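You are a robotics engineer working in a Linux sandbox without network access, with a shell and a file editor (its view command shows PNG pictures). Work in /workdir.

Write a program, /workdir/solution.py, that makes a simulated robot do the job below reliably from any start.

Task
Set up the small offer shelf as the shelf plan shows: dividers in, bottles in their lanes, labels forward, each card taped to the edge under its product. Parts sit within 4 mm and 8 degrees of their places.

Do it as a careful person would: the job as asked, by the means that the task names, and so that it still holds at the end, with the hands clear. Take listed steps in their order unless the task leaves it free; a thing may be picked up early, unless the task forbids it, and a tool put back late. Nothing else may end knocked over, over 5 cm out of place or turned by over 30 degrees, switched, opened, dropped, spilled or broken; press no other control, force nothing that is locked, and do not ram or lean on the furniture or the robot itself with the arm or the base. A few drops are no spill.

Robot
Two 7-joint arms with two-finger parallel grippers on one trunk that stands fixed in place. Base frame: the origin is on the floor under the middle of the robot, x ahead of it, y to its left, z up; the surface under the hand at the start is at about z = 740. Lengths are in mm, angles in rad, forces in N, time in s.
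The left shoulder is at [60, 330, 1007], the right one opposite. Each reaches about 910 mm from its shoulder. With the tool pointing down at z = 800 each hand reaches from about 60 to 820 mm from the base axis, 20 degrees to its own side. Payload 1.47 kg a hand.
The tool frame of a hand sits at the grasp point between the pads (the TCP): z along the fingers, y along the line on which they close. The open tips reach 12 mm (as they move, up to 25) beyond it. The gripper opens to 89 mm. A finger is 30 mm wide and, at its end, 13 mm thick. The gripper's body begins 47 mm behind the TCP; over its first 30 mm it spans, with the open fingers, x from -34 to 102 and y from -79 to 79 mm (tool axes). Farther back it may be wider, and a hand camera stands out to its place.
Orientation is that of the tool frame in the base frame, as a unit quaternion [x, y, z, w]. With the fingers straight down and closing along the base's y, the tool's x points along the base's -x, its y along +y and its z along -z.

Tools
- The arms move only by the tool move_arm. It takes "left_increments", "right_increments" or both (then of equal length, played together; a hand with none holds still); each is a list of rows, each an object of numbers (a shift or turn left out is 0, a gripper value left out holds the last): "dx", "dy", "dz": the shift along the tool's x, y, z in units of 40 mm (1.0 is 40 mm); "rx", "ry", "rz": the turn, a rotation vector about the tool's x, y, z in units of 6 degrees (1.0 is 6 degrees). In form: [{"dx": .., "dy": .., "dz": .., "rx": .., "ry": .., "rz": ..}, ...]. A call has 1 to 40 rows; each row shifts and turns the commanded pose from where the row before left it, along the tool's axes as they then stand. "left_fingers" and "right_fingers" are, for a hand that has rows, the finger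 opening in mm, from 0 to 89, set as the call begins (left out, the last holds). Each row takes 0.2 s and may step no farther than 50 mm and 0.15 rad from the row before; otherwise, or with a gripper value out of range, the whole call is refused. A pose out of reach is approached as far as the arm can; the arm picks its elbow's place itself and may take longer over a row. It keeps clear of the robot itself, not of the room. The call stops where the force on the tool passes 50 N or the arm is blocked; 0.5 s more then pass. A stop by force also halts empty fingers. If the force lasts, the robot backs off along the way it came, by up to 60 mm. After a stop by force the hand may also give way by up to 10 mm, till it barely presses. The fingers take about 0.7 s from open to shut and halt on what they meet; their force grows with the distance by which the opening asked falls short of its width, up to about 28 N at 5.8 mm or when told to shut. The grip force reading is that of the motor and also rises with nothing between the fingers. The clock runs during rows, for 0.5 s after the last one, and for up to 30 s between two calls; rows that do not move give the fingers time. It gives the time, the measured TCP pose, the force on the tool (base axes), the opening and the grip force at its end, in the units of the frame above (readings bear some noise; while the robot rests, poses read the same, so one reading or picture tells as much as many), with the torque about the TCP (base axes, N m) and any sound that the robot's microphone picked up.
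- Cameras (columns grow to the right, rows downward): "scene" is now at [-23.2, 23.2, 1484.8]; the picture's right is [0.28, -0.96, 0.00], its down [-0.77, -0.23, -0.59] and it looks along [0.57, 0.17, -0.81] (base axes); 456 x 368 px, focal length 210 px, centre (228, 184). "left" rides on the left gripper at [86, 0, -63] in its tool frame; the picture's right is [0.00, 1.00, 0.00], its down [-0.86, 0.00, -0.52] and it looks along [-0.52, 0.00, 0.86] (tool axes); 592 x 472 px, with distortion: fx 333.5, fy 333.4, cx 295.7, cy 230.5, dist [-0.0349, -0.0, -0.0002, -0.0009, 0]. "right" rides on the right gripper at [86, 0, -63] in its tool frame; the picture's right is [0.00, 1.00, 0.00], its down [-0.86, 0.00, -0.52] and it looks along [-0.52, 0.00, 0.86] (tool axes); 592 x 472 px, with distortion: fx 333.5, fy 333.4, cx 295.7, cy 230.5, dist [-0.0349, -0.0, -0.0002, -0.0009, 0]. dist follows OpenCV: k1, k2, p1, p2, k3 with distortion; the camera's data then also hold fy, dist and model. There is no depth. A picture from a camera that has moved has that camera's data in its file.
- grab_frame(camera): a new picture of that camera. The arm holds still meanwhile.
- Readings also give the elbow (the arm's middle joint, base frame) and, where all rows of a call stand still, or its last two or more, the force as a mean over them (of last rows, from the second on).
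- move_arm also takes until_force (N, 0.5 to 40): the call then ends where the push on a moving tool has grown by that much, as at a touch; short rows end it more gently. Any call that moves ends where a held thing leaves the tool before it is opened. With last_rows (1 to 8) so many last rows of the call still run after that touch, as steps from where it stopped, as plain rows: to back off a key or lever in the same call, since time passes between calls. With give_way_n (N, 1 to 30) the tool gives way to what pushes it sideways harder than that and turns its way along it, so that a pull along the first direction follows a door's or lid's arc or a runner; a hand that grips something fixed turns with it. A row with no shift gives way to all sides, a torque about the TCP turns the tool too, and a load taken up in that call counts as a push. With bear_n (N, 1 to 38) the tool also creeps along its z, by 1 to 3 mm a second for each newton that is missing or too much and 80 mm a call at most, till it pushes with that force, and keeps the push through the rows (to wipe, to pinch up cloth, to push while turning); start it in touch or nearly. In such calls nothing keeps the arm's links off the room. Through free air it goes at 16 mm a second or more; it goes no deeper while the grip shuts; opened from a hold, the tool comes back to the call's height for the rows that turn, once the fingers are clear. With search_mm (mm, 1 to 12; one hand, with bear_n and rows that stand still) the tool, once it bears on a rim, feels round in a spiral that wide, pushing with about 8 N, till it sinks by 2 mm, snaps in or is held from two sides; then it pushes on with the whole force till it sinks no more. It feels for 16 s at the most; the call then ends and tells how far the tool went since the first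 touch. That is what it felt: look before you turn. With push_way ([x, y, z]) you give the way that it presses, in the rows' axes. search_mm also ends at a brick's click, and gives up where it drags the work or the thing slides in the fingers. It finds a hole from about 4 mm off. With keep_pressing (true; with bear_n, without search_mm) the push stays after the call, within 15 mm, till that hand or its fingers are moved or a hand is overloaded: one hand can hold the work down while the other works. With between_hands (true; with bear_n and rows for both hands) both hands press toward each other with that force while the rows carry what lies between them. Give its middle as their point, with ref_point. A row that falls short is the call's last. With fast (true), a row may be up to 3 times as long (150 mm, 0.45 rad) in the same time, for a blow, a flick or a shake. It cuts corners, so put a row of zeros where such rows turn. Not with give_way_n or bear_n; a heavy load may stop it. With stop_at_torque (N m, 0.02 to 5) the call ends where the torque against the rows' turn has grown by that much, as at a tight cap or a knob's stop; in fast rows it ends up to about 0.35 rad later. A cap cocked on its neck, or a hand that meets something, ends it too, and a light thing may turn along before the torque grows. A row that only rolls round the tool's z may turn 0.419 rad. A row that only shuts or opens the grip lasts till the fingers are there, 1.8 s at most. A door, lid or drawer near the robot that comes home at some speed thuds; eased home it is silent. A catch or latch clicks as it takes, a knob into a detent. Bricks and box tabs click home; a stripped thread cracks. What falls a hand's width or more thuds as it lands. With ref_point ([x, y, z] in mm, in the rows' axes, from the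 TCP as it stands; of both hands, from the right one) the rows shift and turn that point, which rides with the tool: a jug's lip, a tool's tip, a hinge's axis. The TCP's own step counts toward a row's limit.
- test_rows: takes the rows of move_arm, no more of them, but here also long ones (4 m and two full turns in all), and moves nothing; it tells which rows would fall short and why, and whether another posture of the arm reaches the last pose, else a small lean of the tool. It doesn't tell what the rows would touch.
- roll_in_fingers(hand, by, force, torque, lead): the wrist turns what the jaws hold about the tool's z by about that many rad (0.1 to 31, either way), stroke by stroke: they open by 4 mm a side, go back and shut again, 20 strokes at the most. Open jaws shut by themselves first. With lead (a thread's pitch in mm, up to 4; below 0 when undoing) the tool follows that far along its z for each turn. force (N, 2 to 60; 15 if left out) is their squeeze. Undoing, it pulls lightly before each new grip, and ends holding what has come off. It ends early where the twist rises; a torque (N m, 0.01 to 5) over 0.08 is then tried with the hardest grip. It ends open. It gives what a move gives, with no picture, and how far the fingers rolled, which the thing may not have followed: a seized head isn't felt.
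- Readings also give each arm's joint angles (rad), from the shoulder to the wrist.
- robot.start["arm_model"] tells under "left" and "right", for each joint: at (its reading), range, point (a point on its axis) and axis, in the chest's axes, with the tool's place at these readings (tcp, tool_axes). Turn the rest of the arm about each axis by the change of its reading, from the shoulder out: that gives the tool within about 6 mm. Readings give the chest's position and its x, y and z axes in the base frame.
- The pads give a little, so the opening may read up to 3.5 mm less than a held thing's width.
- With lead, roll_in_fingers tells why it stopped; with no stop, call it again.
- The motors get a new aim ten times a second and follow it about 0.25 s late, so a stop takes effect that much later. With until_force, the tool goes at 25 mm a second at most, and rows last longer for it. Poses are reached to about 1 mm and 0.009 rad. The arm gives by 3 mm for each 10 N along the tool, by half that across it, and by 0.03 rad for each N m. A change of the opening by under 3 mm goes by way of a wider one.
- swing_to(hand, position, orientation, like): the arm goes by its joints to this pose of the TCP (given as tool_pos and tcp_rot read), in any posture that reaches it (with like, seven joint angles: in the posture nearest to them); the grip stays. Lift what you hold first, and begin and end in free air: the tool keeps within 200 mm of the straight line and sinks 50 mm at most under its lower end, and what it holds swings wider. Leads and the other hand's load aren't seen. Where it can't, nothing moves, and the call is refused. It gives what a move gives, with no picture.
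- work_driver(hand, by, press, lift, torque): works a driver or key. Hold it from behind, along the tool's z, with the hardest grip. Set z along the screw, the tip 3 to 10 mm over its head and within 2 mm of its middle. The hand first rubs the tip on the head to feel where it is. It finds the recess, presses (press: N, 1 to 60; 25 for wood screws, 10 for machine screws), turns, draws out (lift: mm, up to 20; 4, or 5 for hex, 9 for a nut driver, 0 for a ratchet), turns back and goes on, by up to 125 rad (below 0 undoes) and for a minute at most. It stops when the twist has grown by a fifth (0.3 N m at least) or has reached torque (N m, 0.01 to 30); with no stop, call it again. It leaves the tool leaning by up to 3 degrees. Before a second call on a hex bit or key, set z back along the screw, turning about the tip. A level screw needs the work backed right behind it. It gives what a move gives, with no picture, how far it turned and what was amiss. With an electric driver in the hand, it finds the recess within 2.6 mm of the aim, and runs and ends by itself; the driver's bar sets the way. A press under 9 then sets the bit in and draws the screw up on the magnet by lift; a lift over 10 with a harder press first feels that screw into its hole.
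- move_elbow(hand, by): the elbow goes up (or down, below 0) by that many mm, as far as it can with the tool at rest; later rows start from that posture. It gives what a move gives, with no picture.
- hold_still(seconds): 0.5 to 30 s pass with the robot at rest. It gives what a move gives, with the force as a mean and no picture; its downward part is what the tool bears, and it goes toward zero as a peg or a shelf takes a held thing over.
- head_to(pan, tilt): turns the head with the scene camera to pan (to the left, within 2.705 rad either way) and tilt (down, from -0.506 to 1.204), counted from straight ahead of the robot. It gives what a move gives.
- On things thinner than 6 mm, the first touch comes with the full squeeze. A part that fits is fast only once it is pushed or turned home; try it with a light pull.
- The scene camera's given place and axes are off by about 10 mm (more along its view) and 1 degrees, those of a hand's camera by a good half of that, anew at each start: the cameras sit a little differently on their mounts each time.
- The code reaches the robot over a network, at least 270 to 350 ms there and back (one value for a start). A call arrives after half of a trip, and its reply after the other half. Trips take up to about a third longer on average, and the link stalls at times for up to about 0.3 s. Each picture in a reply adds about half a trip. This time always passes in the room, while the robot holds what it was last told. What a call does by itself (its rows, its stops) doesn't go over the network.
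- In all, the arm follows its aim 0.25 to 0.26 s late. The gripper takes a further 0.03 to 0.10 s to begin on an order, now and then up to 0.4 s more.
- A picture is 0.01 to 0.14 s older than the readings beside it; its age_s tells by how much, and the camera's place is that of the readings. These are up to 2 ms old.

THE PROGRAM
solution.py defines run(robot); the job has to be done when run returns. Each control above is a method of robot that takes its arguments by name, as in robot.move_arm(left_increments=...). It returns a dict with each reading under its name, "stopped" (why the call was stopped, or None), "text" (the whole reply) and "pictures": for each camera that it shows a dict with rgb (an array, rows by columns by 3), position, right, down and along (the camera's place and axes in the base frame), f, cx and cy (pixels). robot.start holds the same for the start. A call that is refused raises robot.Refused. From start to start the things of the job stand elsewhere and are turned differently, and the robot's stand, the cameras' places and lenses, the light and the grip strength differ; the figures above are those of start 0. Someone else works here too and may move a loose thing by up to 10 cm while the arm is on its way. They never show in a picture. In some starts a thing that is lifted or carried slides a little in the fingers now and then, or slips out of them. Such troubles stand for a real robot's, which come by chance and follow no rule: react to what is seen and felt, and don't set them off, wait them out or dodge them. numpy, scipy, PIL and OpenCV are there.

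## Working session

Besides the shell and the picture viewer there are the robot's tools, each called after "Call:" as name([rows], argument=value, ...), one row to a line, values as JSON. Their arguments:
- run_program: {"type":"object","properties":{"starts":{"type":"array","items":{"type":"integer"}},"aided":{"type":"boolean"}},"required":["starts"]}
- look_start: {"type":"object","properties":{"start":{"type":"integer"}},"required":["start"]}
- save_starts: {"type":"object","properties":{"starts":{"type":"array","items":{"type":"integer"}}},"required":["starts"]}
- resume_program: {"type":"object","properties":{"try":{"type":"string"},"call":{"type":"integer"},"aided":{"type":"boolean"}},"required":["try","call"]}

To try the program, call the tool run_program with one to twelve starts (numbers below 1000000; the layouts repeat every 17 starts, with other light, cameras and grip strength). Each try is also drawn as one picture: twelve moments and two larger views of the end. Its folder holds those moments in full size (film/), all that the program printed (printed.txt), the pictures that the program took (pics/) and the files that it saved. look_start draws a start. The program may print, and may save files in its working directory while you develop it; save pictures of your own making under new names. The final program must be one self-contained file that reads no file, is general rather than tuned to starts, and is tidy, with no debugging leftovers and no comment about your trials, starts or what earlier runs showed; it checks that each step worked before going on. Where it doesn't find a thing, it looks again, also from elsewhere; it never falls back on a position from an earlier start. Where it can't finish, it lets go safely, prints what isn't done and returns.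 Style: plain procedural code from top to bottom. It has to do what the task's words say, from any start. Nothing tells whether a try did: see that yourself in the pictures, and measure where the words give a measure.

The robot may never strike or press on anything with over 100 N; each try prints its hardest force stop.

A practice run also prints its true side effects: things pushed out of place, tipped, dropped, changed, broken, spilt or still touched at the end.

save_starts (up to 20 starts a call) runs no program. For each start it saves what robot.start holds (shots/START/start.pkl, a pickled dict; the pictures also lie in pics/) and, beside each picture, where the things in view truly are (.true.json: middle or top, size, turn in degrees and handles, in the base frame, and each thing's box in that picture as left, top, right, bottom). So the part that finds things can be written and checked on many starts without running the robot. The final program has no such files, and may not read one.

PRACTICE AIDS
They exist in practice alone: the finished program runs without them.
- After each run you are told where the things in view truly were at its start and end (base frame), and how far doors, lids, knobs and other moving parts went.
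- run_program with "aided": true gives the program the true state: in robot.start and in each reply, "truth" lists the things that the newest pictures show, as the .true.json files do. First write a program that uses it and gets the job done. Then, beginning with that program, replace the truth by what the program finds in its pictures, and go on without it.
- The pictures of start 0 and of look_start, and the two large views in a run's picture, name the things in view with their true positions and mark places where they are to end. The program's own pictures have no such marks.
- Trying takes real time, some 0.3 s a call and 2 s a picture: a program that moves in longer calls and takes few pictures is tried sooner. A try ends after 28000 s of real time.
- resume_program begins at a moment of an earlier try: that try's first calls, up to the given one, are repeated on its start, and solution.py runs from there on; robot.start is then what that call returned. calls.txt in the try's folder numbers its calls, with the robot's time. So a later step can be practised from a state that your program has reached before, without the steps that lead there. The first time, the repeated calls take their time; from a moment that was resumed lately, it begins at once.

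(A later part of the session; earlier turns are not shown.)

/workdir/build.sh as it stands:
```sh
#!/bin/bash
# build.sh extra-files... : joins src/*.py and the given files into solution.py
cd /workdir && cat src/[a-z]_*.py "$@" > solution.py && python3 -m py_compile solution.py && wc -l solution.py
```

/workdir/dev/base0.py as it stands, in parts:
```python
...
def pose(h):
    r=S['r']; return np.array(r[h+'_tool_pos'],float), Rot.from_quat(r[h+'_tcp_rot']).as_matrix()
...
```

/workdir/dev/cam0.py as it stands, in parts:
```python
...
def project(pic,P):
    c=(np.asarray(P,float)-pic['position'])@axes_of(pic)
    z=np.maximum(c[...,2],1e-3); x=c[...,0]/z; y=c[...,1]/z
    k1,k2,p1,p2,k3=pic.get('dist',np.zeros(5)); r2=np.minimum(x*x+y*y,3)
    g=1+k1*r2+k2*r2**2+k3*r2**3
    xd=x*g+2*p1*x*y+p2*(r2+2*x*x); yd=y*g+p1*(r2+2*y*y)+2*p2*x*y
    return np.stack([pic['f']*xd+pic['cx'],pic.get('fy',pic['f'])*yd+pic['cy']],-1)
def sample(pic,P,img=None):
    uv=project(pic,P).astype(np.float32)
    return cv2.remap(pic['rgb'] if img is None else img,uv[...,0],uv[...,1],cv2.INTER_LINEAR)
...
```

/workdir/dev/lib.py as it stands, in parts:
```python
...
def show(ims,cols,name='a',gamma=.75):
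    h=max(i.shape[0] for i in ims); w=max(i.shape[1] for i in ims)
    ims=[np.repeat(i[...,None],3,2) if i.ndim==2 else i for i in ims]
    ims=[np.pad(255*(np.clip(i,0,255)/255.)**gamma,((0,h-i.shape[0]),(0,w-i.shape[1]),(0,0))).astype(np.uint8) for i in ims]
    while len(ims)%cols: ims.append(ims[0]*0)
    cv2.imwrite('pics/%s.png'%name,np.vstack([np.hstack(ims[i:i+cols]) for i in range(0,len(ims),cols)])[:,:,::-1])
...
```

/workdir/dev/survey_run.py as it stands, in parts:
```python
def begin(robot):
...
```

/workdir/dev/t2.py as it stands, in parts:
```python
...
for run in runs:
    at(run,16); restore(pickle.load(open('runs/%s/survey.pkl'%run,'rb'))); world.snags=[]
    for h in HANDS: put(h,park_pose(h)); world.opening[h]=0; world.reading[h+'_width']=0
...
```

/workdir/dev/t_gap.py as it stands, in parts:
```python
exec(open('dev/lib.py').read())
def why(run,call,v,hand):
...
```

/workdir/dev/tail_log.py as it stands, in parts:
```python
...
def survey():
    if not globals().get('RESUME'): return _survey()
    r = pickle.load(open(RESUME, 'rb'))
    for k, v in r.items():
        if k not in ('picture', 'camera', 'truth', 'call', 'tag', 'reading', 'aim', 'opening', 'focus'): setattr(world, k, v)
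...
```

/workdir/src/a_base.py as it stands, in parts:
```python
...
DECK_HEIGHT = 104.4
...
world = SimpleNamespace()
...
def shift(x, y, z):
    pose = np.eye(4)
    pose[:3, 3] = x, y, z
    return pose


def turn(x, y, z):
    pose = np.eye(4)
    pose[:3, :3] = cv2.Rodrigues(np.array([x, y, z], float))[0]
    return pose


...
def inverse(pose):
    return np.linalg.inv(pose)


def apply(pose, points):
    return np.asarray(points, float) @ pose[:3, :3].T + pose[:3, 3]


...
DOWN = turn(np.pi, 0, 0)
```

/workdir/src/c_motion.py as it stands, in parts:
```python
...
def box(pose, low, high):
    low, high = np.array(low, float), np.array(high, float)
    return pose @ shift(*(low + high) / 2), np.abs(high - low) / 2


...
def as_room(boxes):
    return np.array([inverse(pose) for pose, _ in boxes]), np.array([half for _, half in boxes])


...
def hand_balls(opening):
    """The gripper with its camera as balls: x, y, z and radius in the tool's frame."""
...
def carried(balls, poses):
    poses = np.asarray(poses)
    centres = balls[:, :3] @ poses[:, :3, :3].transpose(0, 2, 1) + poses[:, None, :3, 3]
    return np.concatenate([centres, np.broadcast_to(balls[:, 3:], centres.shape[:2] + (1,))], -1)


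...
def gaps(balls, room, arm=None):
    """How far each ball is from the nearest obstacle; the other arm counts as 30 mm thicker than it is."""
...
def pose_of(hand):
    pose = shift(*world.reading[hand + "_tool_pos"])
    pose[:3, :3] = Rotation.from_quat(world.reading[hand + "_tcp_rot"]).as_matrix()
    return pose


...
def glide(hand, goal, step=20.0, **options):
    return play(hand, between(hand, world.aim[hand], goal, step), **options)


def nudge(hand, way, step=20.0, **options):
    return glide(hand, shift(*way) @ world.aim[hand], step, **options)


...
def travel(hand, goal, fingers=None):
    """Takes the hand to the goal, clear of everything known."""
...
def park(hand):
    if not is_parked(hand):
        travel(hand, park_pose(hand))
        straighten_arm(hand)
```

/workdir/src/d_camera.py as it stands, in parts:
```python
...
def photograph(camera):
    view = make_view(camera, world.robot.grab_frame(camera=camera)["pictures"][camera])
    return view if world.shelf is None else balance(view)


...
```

View /workdir/pics/a.png

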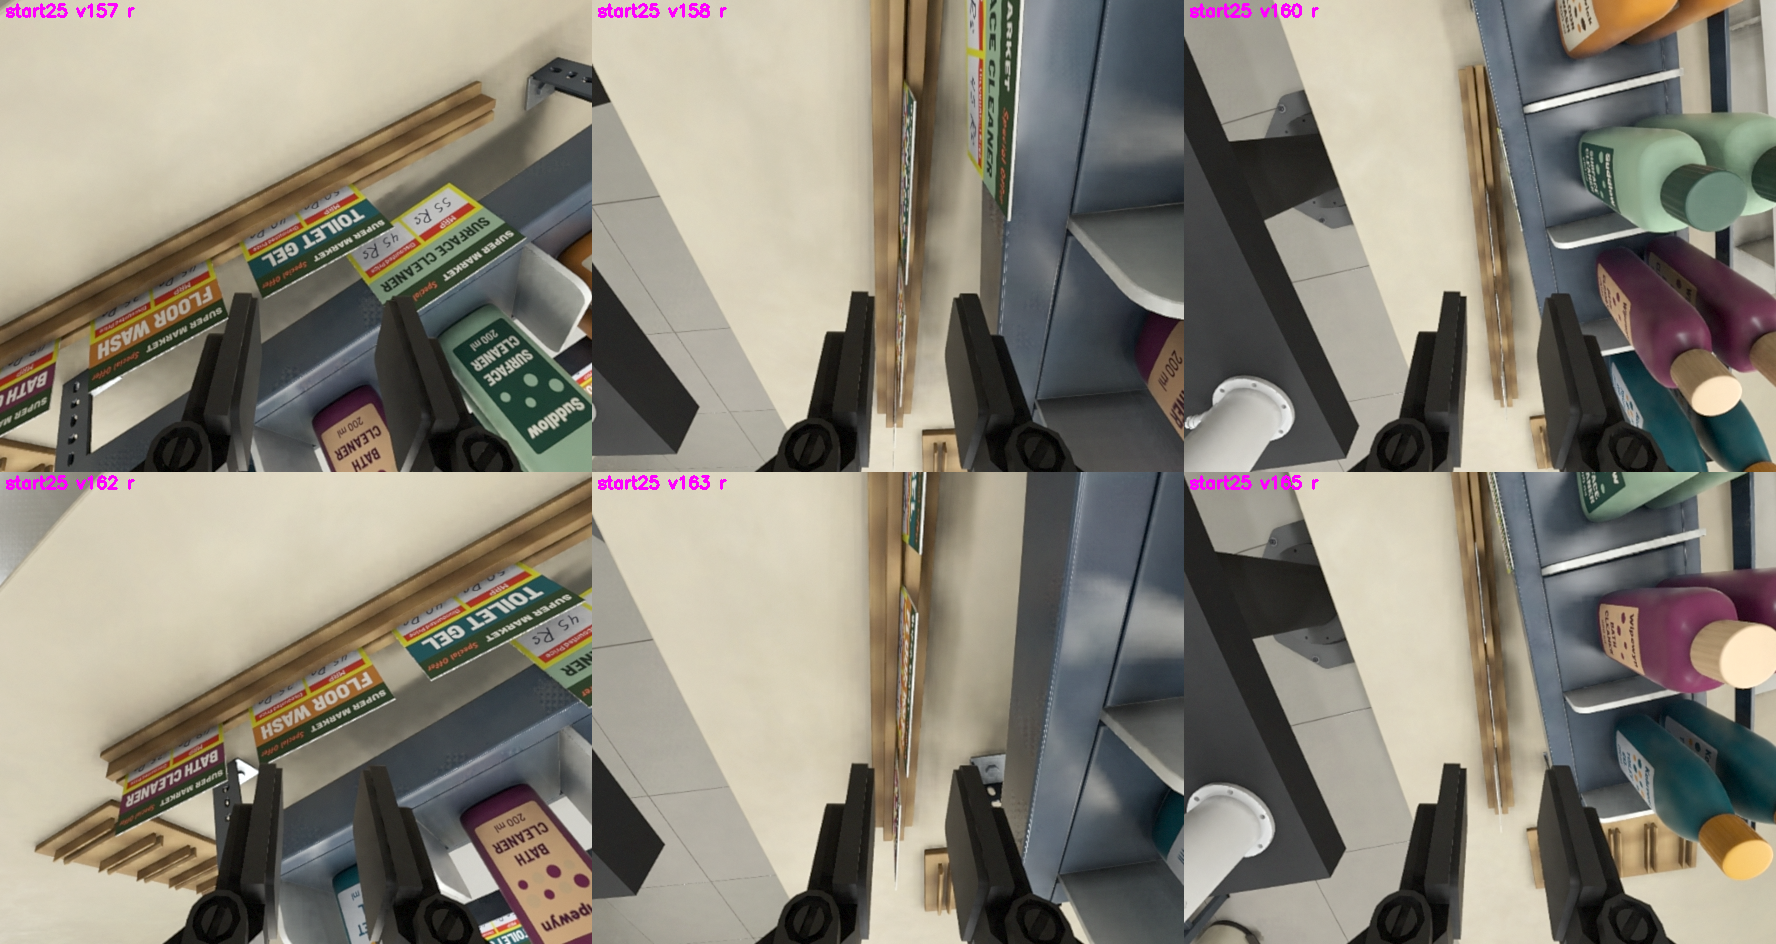

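```bash
cd /workdir && cat > dev/x_touch.py <<'E'


def run(robot):
    begin(robot)
    hand = 'left'
    for k in range(9):
        glide(hand, world.aim[hand] @ shift(0, 0, 30 if k == 0 else 2), 5.0, rest=6)
        print(k, np.round(pose_of(hand)[:3, 3], 1), world.reading[hand + '_contact_force'], world.reading[hand + '_torque'])
    v = photograph(hand); cv2.imwrite('own.png', v.rgb[..., ::-1])
    glide(hand, world.aim[hand] @ shift(0, 0, -46), 5.0, rest=6)
    for k in range(4):
        s = glide(hand, world.aim[hand] @ shift(0, 0, 30), 5.0, until_force=5)
        print('in', k, np.round(pose_of(hand)[:3, 3], 1), world.reading[hand + '_contact_force'], s and s[:30])
        glide(hand, world.aim[hand] @ shift(0, 0, -30), 5.0, rest=6)
E
./build.sh dev/x_touch.py; sed -n 45,53p runs/023_start28/calls.txt | cut -c1-200; grep -h "left the tool" runs/*/moves.txt | grep -v TROUBLE | cut -c1-110
```

```text
1913 solution.py
45 201.6 s move_arm
46 211.9 s move_arm
47 212.2 s grab_frame
48 214.1 s move_arm
49 215.6 s move_arm
50 218.9 s move_arm
51 221.3 s move_arm
52 223.9 s move_arm
53 230.1 s move_arm
84 move_arm t=201.9 l 25 [440.5 -75.1 928.7] w 0.0 F [0.6, 0.6, 0.3] q [0.5, 0.3, 0.3, 1.8, -0.1, 1.1, -0.1] s
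99 move_arm t=228.1 r 23 [ 608.8 -442.9  960.5] w 0.1 F [1.2, 1.5, 2.8] q [-0.5, 0.3, 0.4, 1.7, -0.1, 1.2, 0.9
254 move_arm t=570.3 l 29 [ 438.3  262.8 1099.5] w 0.0 F [-0.6, -0.3, -0.3] q [0.4, -0.3, -0.2, 2.0, -0.1, 1.5
284 move_arm t=639.1 l 5 [370.4 227.4 920.1] w 0.1 F [0.3, 0.3, -0.3] q [-0.5, -0.6, 0.7, 2.6, 0.4, 1.1, 1.4] 
242 move_arm t=567.7 r 5 [399.5 251.  921.7] w 0.0 F [1.5, -0.9, -1.2] q [0.6, 0.8, 0.9, 1.2, -0.8, 1.3, 1.3] 
215 move_arm t=488.1 l 35 [ 654.7  251.8 1105.6] w 0.2 F [-1.2, 0.2, 3.2] q [0.4, 0.3, -0.4, 1.3, 0.1, 1.3, 1.
335 move_arm t=1082.8 l 7 [ 543.9  -70.5 1027.6] w 0.1 F [0.5, -0.2, 0.1] q [-2.1, -0.6, 2.6, 1.1, 0.3, 1.5, 0
56 move_arm t=237.1 l 38 [ 421.1 -174.3  942.5] w 0.0 F [0.3, 0.5, 0.0] q [0.4, 0.7, 0.7, 1.4, -0.4, 1.3, -0.7
311 move_arm t=864.6 l 40 [ 361.6  355.6 1020.7] w 0.0 F [-0.2, 0.0, 0.7] q [-0.2, -0.6, 0.1, 2.4, 0.1, 1.3, 0
160 move_arm t=427.3 r 8 [ 466.5 -542.5  838.3] w 0.0 F [-0.1, 0.8, -0.9] q [-0.9, 0.2, 0.5, 2.3, -0.1, 0.7, 1
214 move_arm t=558.4 r 40 [ 500.8 -169.2 1085.2] w 0.0 F [0.9, -1.1, -0.3] q [0.4, -0.0, -0.0, 1.7, 0.0, 1.4, 
334 move_arm t=877.3 l 40 [ 670.4  331.2 1109.1] w 0.0 F [-0.7, 0.7, 0.7] q [0.2, 0.3, -0.2, 1.3, -0.1, 1.3, 0
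185 move_arm t=495.2 l 24 [ 690.8   74.9 1019.4] w 0.0 F [-0.2, 0.4, 1.0] q [0.1, 0.6, 0.4, 1.2, -0.4, 1.2, 0.
271 move_arm t=645.5 r 40 [ 320.7  292.  1093.1] w 0.0 F [0.4, -1.5, -0.4] q [0.6, 0.6, 0.9, 1.2, -0.5, 1.2, -
445 move_arm t=1119.5 r 40 [ 307.5  181.3 1083.9] w 0.0 F [1.1, -0.5, 1.5] q [0.6, 0.4, 0.8, 1.3, -0.3, 1.6, -
308 move_arm t=773.4 l 3 [ 589.4 -162.9 1027.3] w 0.0 F [0.2, 0.2, -0.1] q [1.2, 0.7, -0.4, 1.2, -0.6, 1.0, 1.
```

Call:
resume_program(try="023_start28", call=49, aided=true)

```text
start 28: the program ran to its end; ended at 262 s after 19 calls; force stops 0; side effects: none; picture: runs/024_start28/film.png
truly, at the start (base frame, mm): shelf divider middle [469.0, -191.0, 775.0], turned -34.0 degrees; shelf divider middle [511.0, -219.0, 775.0], turned -34.0 degrees; shelf divider middle [552.0, -247.0, 775.0], turned -34.0 degrees; shelf divider middle [594.0, -274.0, 775.0], turned -34.0 degrees; shelf divider middle [636.0, -302.0, 775.0], turned -34.0 degrees; small floor wash bottle middle [625.0, 90.0, 816.0], turned -123.0 degrees; small floor wash bottle middle [583.0, 383.0, 816.0], turned 178.0 degrees; small surface cleaner bottle middle [404.0, 464.0, 816.0], turned 48.0 degrees; small bath cleaner bottle middle [380.0, 376.0, 816.0], turned 162.0 degrees; small bath cleaner bottle middle [377.0, 254.0, 816.0], turned 119.0 degrees; small toilet gel bottle middle [510.0, 421.0, 816.0], turned -105.0 degrees; small toilet gel bottle middle [628.0, 449.0, 816.0], turned -138.0 degrees; floor wash card middle [305.0, -77.0, 778.0], turned -94.0 degrees; surface cleaner card middle [319.0, 146.0, 778.0], turned -94.0 degrees; bath cleaner card middle [298.0, -189.0, 778.0], turned -94.0 degrees; toilet gel card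 middle [312.0, 34.0, 778.0], turned -94.0 degrees
truly, at the end (base frame, mm): shelf divider middle [469.0, -191.0, 775.0], turned -34.0 degrees; shelf divider middle [511.0, -219.0, 775.0], turned -34.0 degrees; shelf divider middle [552.0, -247.0, 775.0], turned -34.0 degrees; shelf divider middle [594.0, -274.0, 775.0], turned -34.0 degrees; shelf divider middle [636.0, -302.0, 775.0], turned -34.0 degrees; small floor wash bottle middle [625.0, 90.0, 816.0], turned -123.0 degrees; small floor wash bottle middle [583.0, 383.0, 816.0], turned 178.0 degrees; small surface cleaner bottle middle [404.0, 464.0, 816.0], turned 48.0 degrees; small bath cleaner bottle middle [377.0, 254.0, 816.0], turned 119.0 degrees; small toilet gel bottle middle [510.0, 421.0, 816.0], turned -105.0 degrees; small toilet gel bottle middle [628.0, 449.0, 816.0], turned -138.0 degrees; floor wash card middle [305.0, -77.0, 778.0], turned -94.0 degrees; surface cleaner card middle [319.0, 146.0, 778.0], turned -94.0 degrees; bath cleaner card middle [298.0, -189.0, 778.0], turned -94.0 degrees; toilet gel card middle [312.0, 34.0, 778.0], turned -94.0 degrees; divider holder middle [552.0, -247.0, 750.0], turned -124.0 degrees
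0 [ 468.8 -195.   808.1] [-0.5, 1.2, 0.1] [-0.02, 0.0, -0.02]
1 [ 468.9 -194.8  806.1] [-0.2, -0.5, 0.8] [0.02, 0.0, 0.02]
2 [ 468. -194.  804.] [0.4, 0.1, 0.1] [0.02, -0.03, 0.01]
3 [ 469.1 -194.   802. ] [-0.4, 0.6, 0.1] [-0.01, -0.02, 0.0]
4 [ 469.  -193.9  799.8] [1.1, 0.6, 0.4] [0.02, -0.02, 0.0]
5 [ 469. -193.  798.] [-0.3, -0.5, 0.3] [-0.03, 0.03, 0.0]
6 [ 470.1 -193.1  795.8] [0.3, 0.3, 0.3] [0.01, -0.01, -0.01]
7 [ 470.  -193.1  795.2] [1.3, 0.0, 2.0] [0.09, 0.06, 0.0]
8 [ 470.  -193.1  795.2] [-1.2, 0.8, 5.5] [0.12, 0.12, -0.01]
[ WARN:0@225.850] global loadsave.cpp:1063 imwrite_ Unsupported depth image for selected encoder is fallbacked to CV_8U.
in 0 [ 466.5 -193.8  807.8] [-0.4, -0.1, -0.2] None
in 1 [ 467.2 -194.2  807.5] [0.3, 0.0, 0.0] None
in 2 [ 467.7 -194.8  807.5] [-0.6, 0.0, 1.2] None
in 3 [ 468.4 -194.9  807.4] [-0.5, -0.1, 0.1] None
```

```bash
cd /workdir && cat > dev/x_touch.py <<'E'


def run(robot):
    import pickle
    begin(robot)
    r = pickle.load(open('/workdir/runs/023_start28/survey.pkl', 'rb'))
    for k in ('shelf', 'plan', 'things', 'stands', 'mount'): setattr(world, k, r[k])
    nudge('left', (0, -20, 120)); park('left')
    hand = 'right'
    for opening, spin in ((24, 90), (24, 60), (24, 30), (24, 180), (24, 140), (12, 90), (51, 90)):
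        def at(x, z): return world.shelf @ shift(x, -100, z) @ turn(0, 0, np.radians(spin)) @ DOWN
        travel(hand, at(-40, 110), opening)
        x, res = -34 - opening / 2, []
        for z in (0, -10, -18, -26, -34, -42, -48, -56):
            x = max(x, -78)
            glide(hand, at(x, z), 6.0, until_force=4)
            s = glide(hand, at(x + 45, z), 1.5, until_force=2.5)
            p = apply(inverse(world.shelf), pose_of(hand)[:3, 3])
            model = (carried(hand_balls(opening), [inverse(world.shelf) @ pose_of(hand)])[0])
            g = gaps(model, as_room([box(np.eye(4), (0, -238, -35), (149, 238, 0))])).min()
            res.append('%.0f:%.1f(%.0f)%s' % (p[2], p[0], g, '' if s else '?'))
            x = p[0] - 16
            glide(hand, at(max(x, -78), z), 8.0, rest=0)
        print(opening, spin, ' '.join(res))
        nudge(hand, (0, 0, 150))
E
./build.sh dev/x_touch.py
```

```text
1924 solution.py
```

Call:
resume_program(try="023_start28", call=49, aided=true)

```text
start 28: the program ran to its end; ended at 634 s after 184 calls; force stops 0; side effects: none; picture: runs/025_start28/film.png
truly, at the start (base frame, mm): shelf divider middle [469.0, -191.0, 775.0], turned -34.0 degrees; shelf divider middle [511.0, -219.0, 775.0], turned -34.0 degrees; shelf divider middle [552.0, -247.0, 775.0], turned -34.0 degrees; shelf divider middle [594.0, -274.0, 775.0], turned -34.0 degrees; shelf divider middle [636.0, -302.0, 775.0], turned -34.0 degrees; small floor wash bottle middle [625.0, 90.0, 816.0], turned -123.0 degrees; small floor wash bottle middle [583.0, 383.0, 816.0], turned 178.0 degrees; small surface cleaner bottle middle [404.0, 464.0, 816.0], turned 48.0 degrees; small bath cleaner bottle middle [380.0, 376.0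, 816.0], turned 162.0 degrees; small bath cleaner bottle middle [377.0, 254.0, 816.0], turned 119.0 degrees; small toilet gel bottle middle [510.0, 421.0, 816.0], turned -105.0 degrees; small toilet gel bottle middle [628.0, 449.0, 816.0], turned -138.0 degrees; floor wash card middle [305.0, -77.0, 778.0], turned -94.0 degrees; surface cleaner card middle [319.0, 146.0, 778.0], turned -94.0 degrees; bath cleaner card middle [298.0, -189.0, 778.0], turned -94.0 degrees; toilet gel card middle [312.0, 34.0, 778.0], turned -94.0 degrees
truly, at the end (base frame, mm): shelf divider middle [469.0, -191.0, 775.0], turned -34.0 degrees; shelf divider middle [511.0, -219.0, 775.0], turned -34.0 degrees; shelf divider middle [552.0, -247.0, 775.0], turned -34.0 degrees; shelf divider middle [594.0, -274.0, 775.0], turned -34.0 degrees; shelf divider middle [636.0, -302.0, 775.0], turned -34.0 degrees; small floor wash bottle middle [625.0, 90.0, 816.0], turned -123.0 degrees; small floor wash bottle middle [583.0, 383.0, 816.0], turned 178.0 degrees; small surface cleaner bottle middle [285.0, 446.0, 816.0], turned 103.0 degrees; small surface cleaner bottle middle [404.0, 464.0, 816.0], turned 48.0 degrees; small bath cleaner bottle middle [380.0, 376.0, 816.0], turned 162.0 degrees; small bath cleaner bottle middle [377.0, 254.0, 816.0], turned 119.0 degrees; small toilet gel bottle middle [510.0, 421.0, 816.0], turned -105.0 degrees; small toilet gel bottle middle [628.0, 449.0, 816.0], turned -138.0 degrees; floor wash card middle [306.0, -79.0, 778.0], turned -94.0 degrees; surface cleaner card middle [319.0, 145.0, 778.0], turned -94.0 degrees; bath cleaner card middle [298.0, -190.0, 778.0], turned -93.0 degrees
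24 90 1:-28.0(3) -9:-28.7(3) -15:-36.3(7) -27:-52.9(9) -34:-52.9(7) -42:-53.2(7) -47:-52.8(5) -51:-62.1(11)
24 60 -1:-29.4(2) -10:-29.4(2) -17:-45.4(11) -26:-46.9(7) -35:-46.9(5) -41:-46.8(5) -48:-56.4(6) -51:-64.6(11)
24 30 -1:-25.8(2) -10:-26.1(2) -17:-28.2(4) -27:-30.0(2) -34:-30.0(-0) -42:-30.1(-1) -48:-46.4(7) -56:-46.8(1)
24 180 2:-15.9(-0) -10:-15.8(-0) -18:-15.9(-0) -26:-15.9(-0) -34:-15.8(-0) -42:-15.8(-0) -48:-25.4(4) -55:-24.8(1)
24 140 1:-27.8(2) -11:-27.9(2) -17:-34.9(9) -27:-36.4(4) -34:-36.3(2) -42:-36.5(2) -48:-51.1(7) -56:-51.7(5)
12 90 -0:-22.0(2) -10:-22.7(3) -13:-37.3(11) -26:-47.3(9) -35:-47.6(8) -41:-48.4(5) -48:-50.8(2) -55:-50.9(-1)
51 90 -1:-41.6(3) -9:-41.9(3) -18:-42.6(3) -24:-54.0(1) -34:-65.5(6) -42:-65.4(6) -48:-65.3(6) -56:-65.3(6)
```

```bash
cd /workdir && export OMP_NUM_THREADS=1 OPENBLAS_NUM_THREADS=1 && cat dev/ed.py; cat dev/t_plan.py dev/plan_all.sh; cat > dev/t_table.py <<'E'
exec(open('dev/lib.py').read())
ims=[]
for run in sorted(glob.glob('runs/023_*')):
    run=run[5:]; v=at(run,1)[0]; s=pickle.load(open('runs/%s/survey.pkl'%run,'rb'))
    X,Y=np.meshgrid(np.arange(600,-450,-3.),np.arange(900,-1100,-3.),indexing='ij'); P=np.stack([X,Y,0*X-DECK_HEIGHT],-1)
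    im=np.ascontiguousarray(sample(v.rgb,project(v,apply(s['shelf'],P))))
    for x in range(-400,600,200): cv2.line(im,(0,(600-x)//3),(700,(600-x)//3),(0,0,255),1)
    for y in range(-1000,900,200): cv2.line(im,((900-y)//3,0),((900-y)//3,400),(0,0,255),1)
    for t in s['things']:
        x,y,_=apply(inverse(s['shelf']),t.pose[:3,3]); cv2.circle(im,(int((900-y)/3),int((600-x)/3)),4,(255,0,0),-1)
    cv2.putText(im,run+' '+str(s['shelf'][:2,3].round()),(5,16),0,.55,(255,0,255),2); ims.append(im)
show(ims,2)
E
python3 dev/t_table.py
```

```text
def sub(f,a,b):
    f='/workdir/'+(f if '/' in f else __import__('glob').glob('src/'+f+'*',root_dir='/workdir')[0])
    s=open(f).read(); assert s.count(a)==1,(f,a,s.count(a)); open(f,'w').write(s.replace(a,b))
import time,sys,json
import glob; SRC=''.join(open(f).read() for f in sorted(glob.glob('src/[a-z]_*.py'))+['dev/aided_run.py']); exec(SRC); exec(open('dev/fake.py').read())
np.set_printoptions(precision=1,suppress=True,linewidth=150)
LOG=dict(calls=0,n=0,truth=None)
_s=spot_shelf
spot_shelf=lambda v,n,s: _s(v,n,s) if v.camera=='scene' else n
calibrate=lambda v:0
_b=balance; balance=lambda v:v
_r=read_plan
exec(__import__('re').search(r'def read_plan.*?return True',SRC,16).group(0).replace('score < 0.3 or shown[range(4), order].min() < 0.3','0').replace('def read_plan','def _r').replace('(90, 180)','(30, 120)'))
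read_plan=lambda v:_r([_b(make_view('scene',f.start['pictures']['scene']))])
confirm=lambda *a:None
check_hold=lambda h:None
match=lambda *a:(None,None,None)
_n=nudge
def nudge(hand,way,step=20.,**o):
    if o.get('until_force') and step<2:
        _n(hand,np.array(way)*(.8 if step==1.5 and way[2] else .46),step); return 'touch'
    return _n(hand,way,step,**o)
Fake.move_elbow=lambda s,hand,by:(s.q.__setitem__(hand,easy_joints(hand,s.T[hand])),s.out())[1]
_say=say
def say(*a):
    if a[0]=='TROUBLE':
        pickle.dump({k:v for k,v in vars(world).items() if k!='robot'},open('/tmp/fail%d.pkl'%n,'wb'))
        raise KeyError(a[2]+str(apply(inverse(world.shelf),world.focus.pose[:3,3])))
_t=take
def take(h,t,g):
    N.append(h[0].upper()+t.kind[0]+'%d'%np.degrees(np.pi-tilt_of(g))); _t(h,t,g)
for n in map(int,sys.argv[1:]):
    f=Fake(n,globals()); t=time.time(); N=[]
    T={(x['name'],tuple(x['centre'])):x for c in ('scene','left','right') for x in json.load(open(f'shots/{n}/pics/000_{c}.true.json'))['things']}
    T=list(T.values()); c=[x for x in T if x['name'] in('surface cleaner card','floor wash card')]
    T.append(dict(c[0],name='toilet gel card',centre=np.mean([x['centre'] for x in c],0)))
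    LOG['truth']=T
    try: run(f); e=''
    except (RuntimeError,KeyError) as x: e=x
    print(n,'rows',f.rows,'calls',f.calls,'sw',f.swings,'pics',f.pics,round(time.time()-t,1),apply(inverse(world.shelf),world.plan[:3,3])[:2],e,' '.join(N),flush=True)
cd /workdir; export OMP_NUM_THREADS=1 OPENBLAS_NUM_THREADS=1
(python3 dev/t_plan.py 0 1 2 3 4 5 6 7 8 > /tmp/o1 2>&1 &  python3 dev/t_plan.py 9 10 11 12 13 14 15 16 > /tmp/o2 2>&1; wait); cat /tmp/o1 /tmp/o2
```

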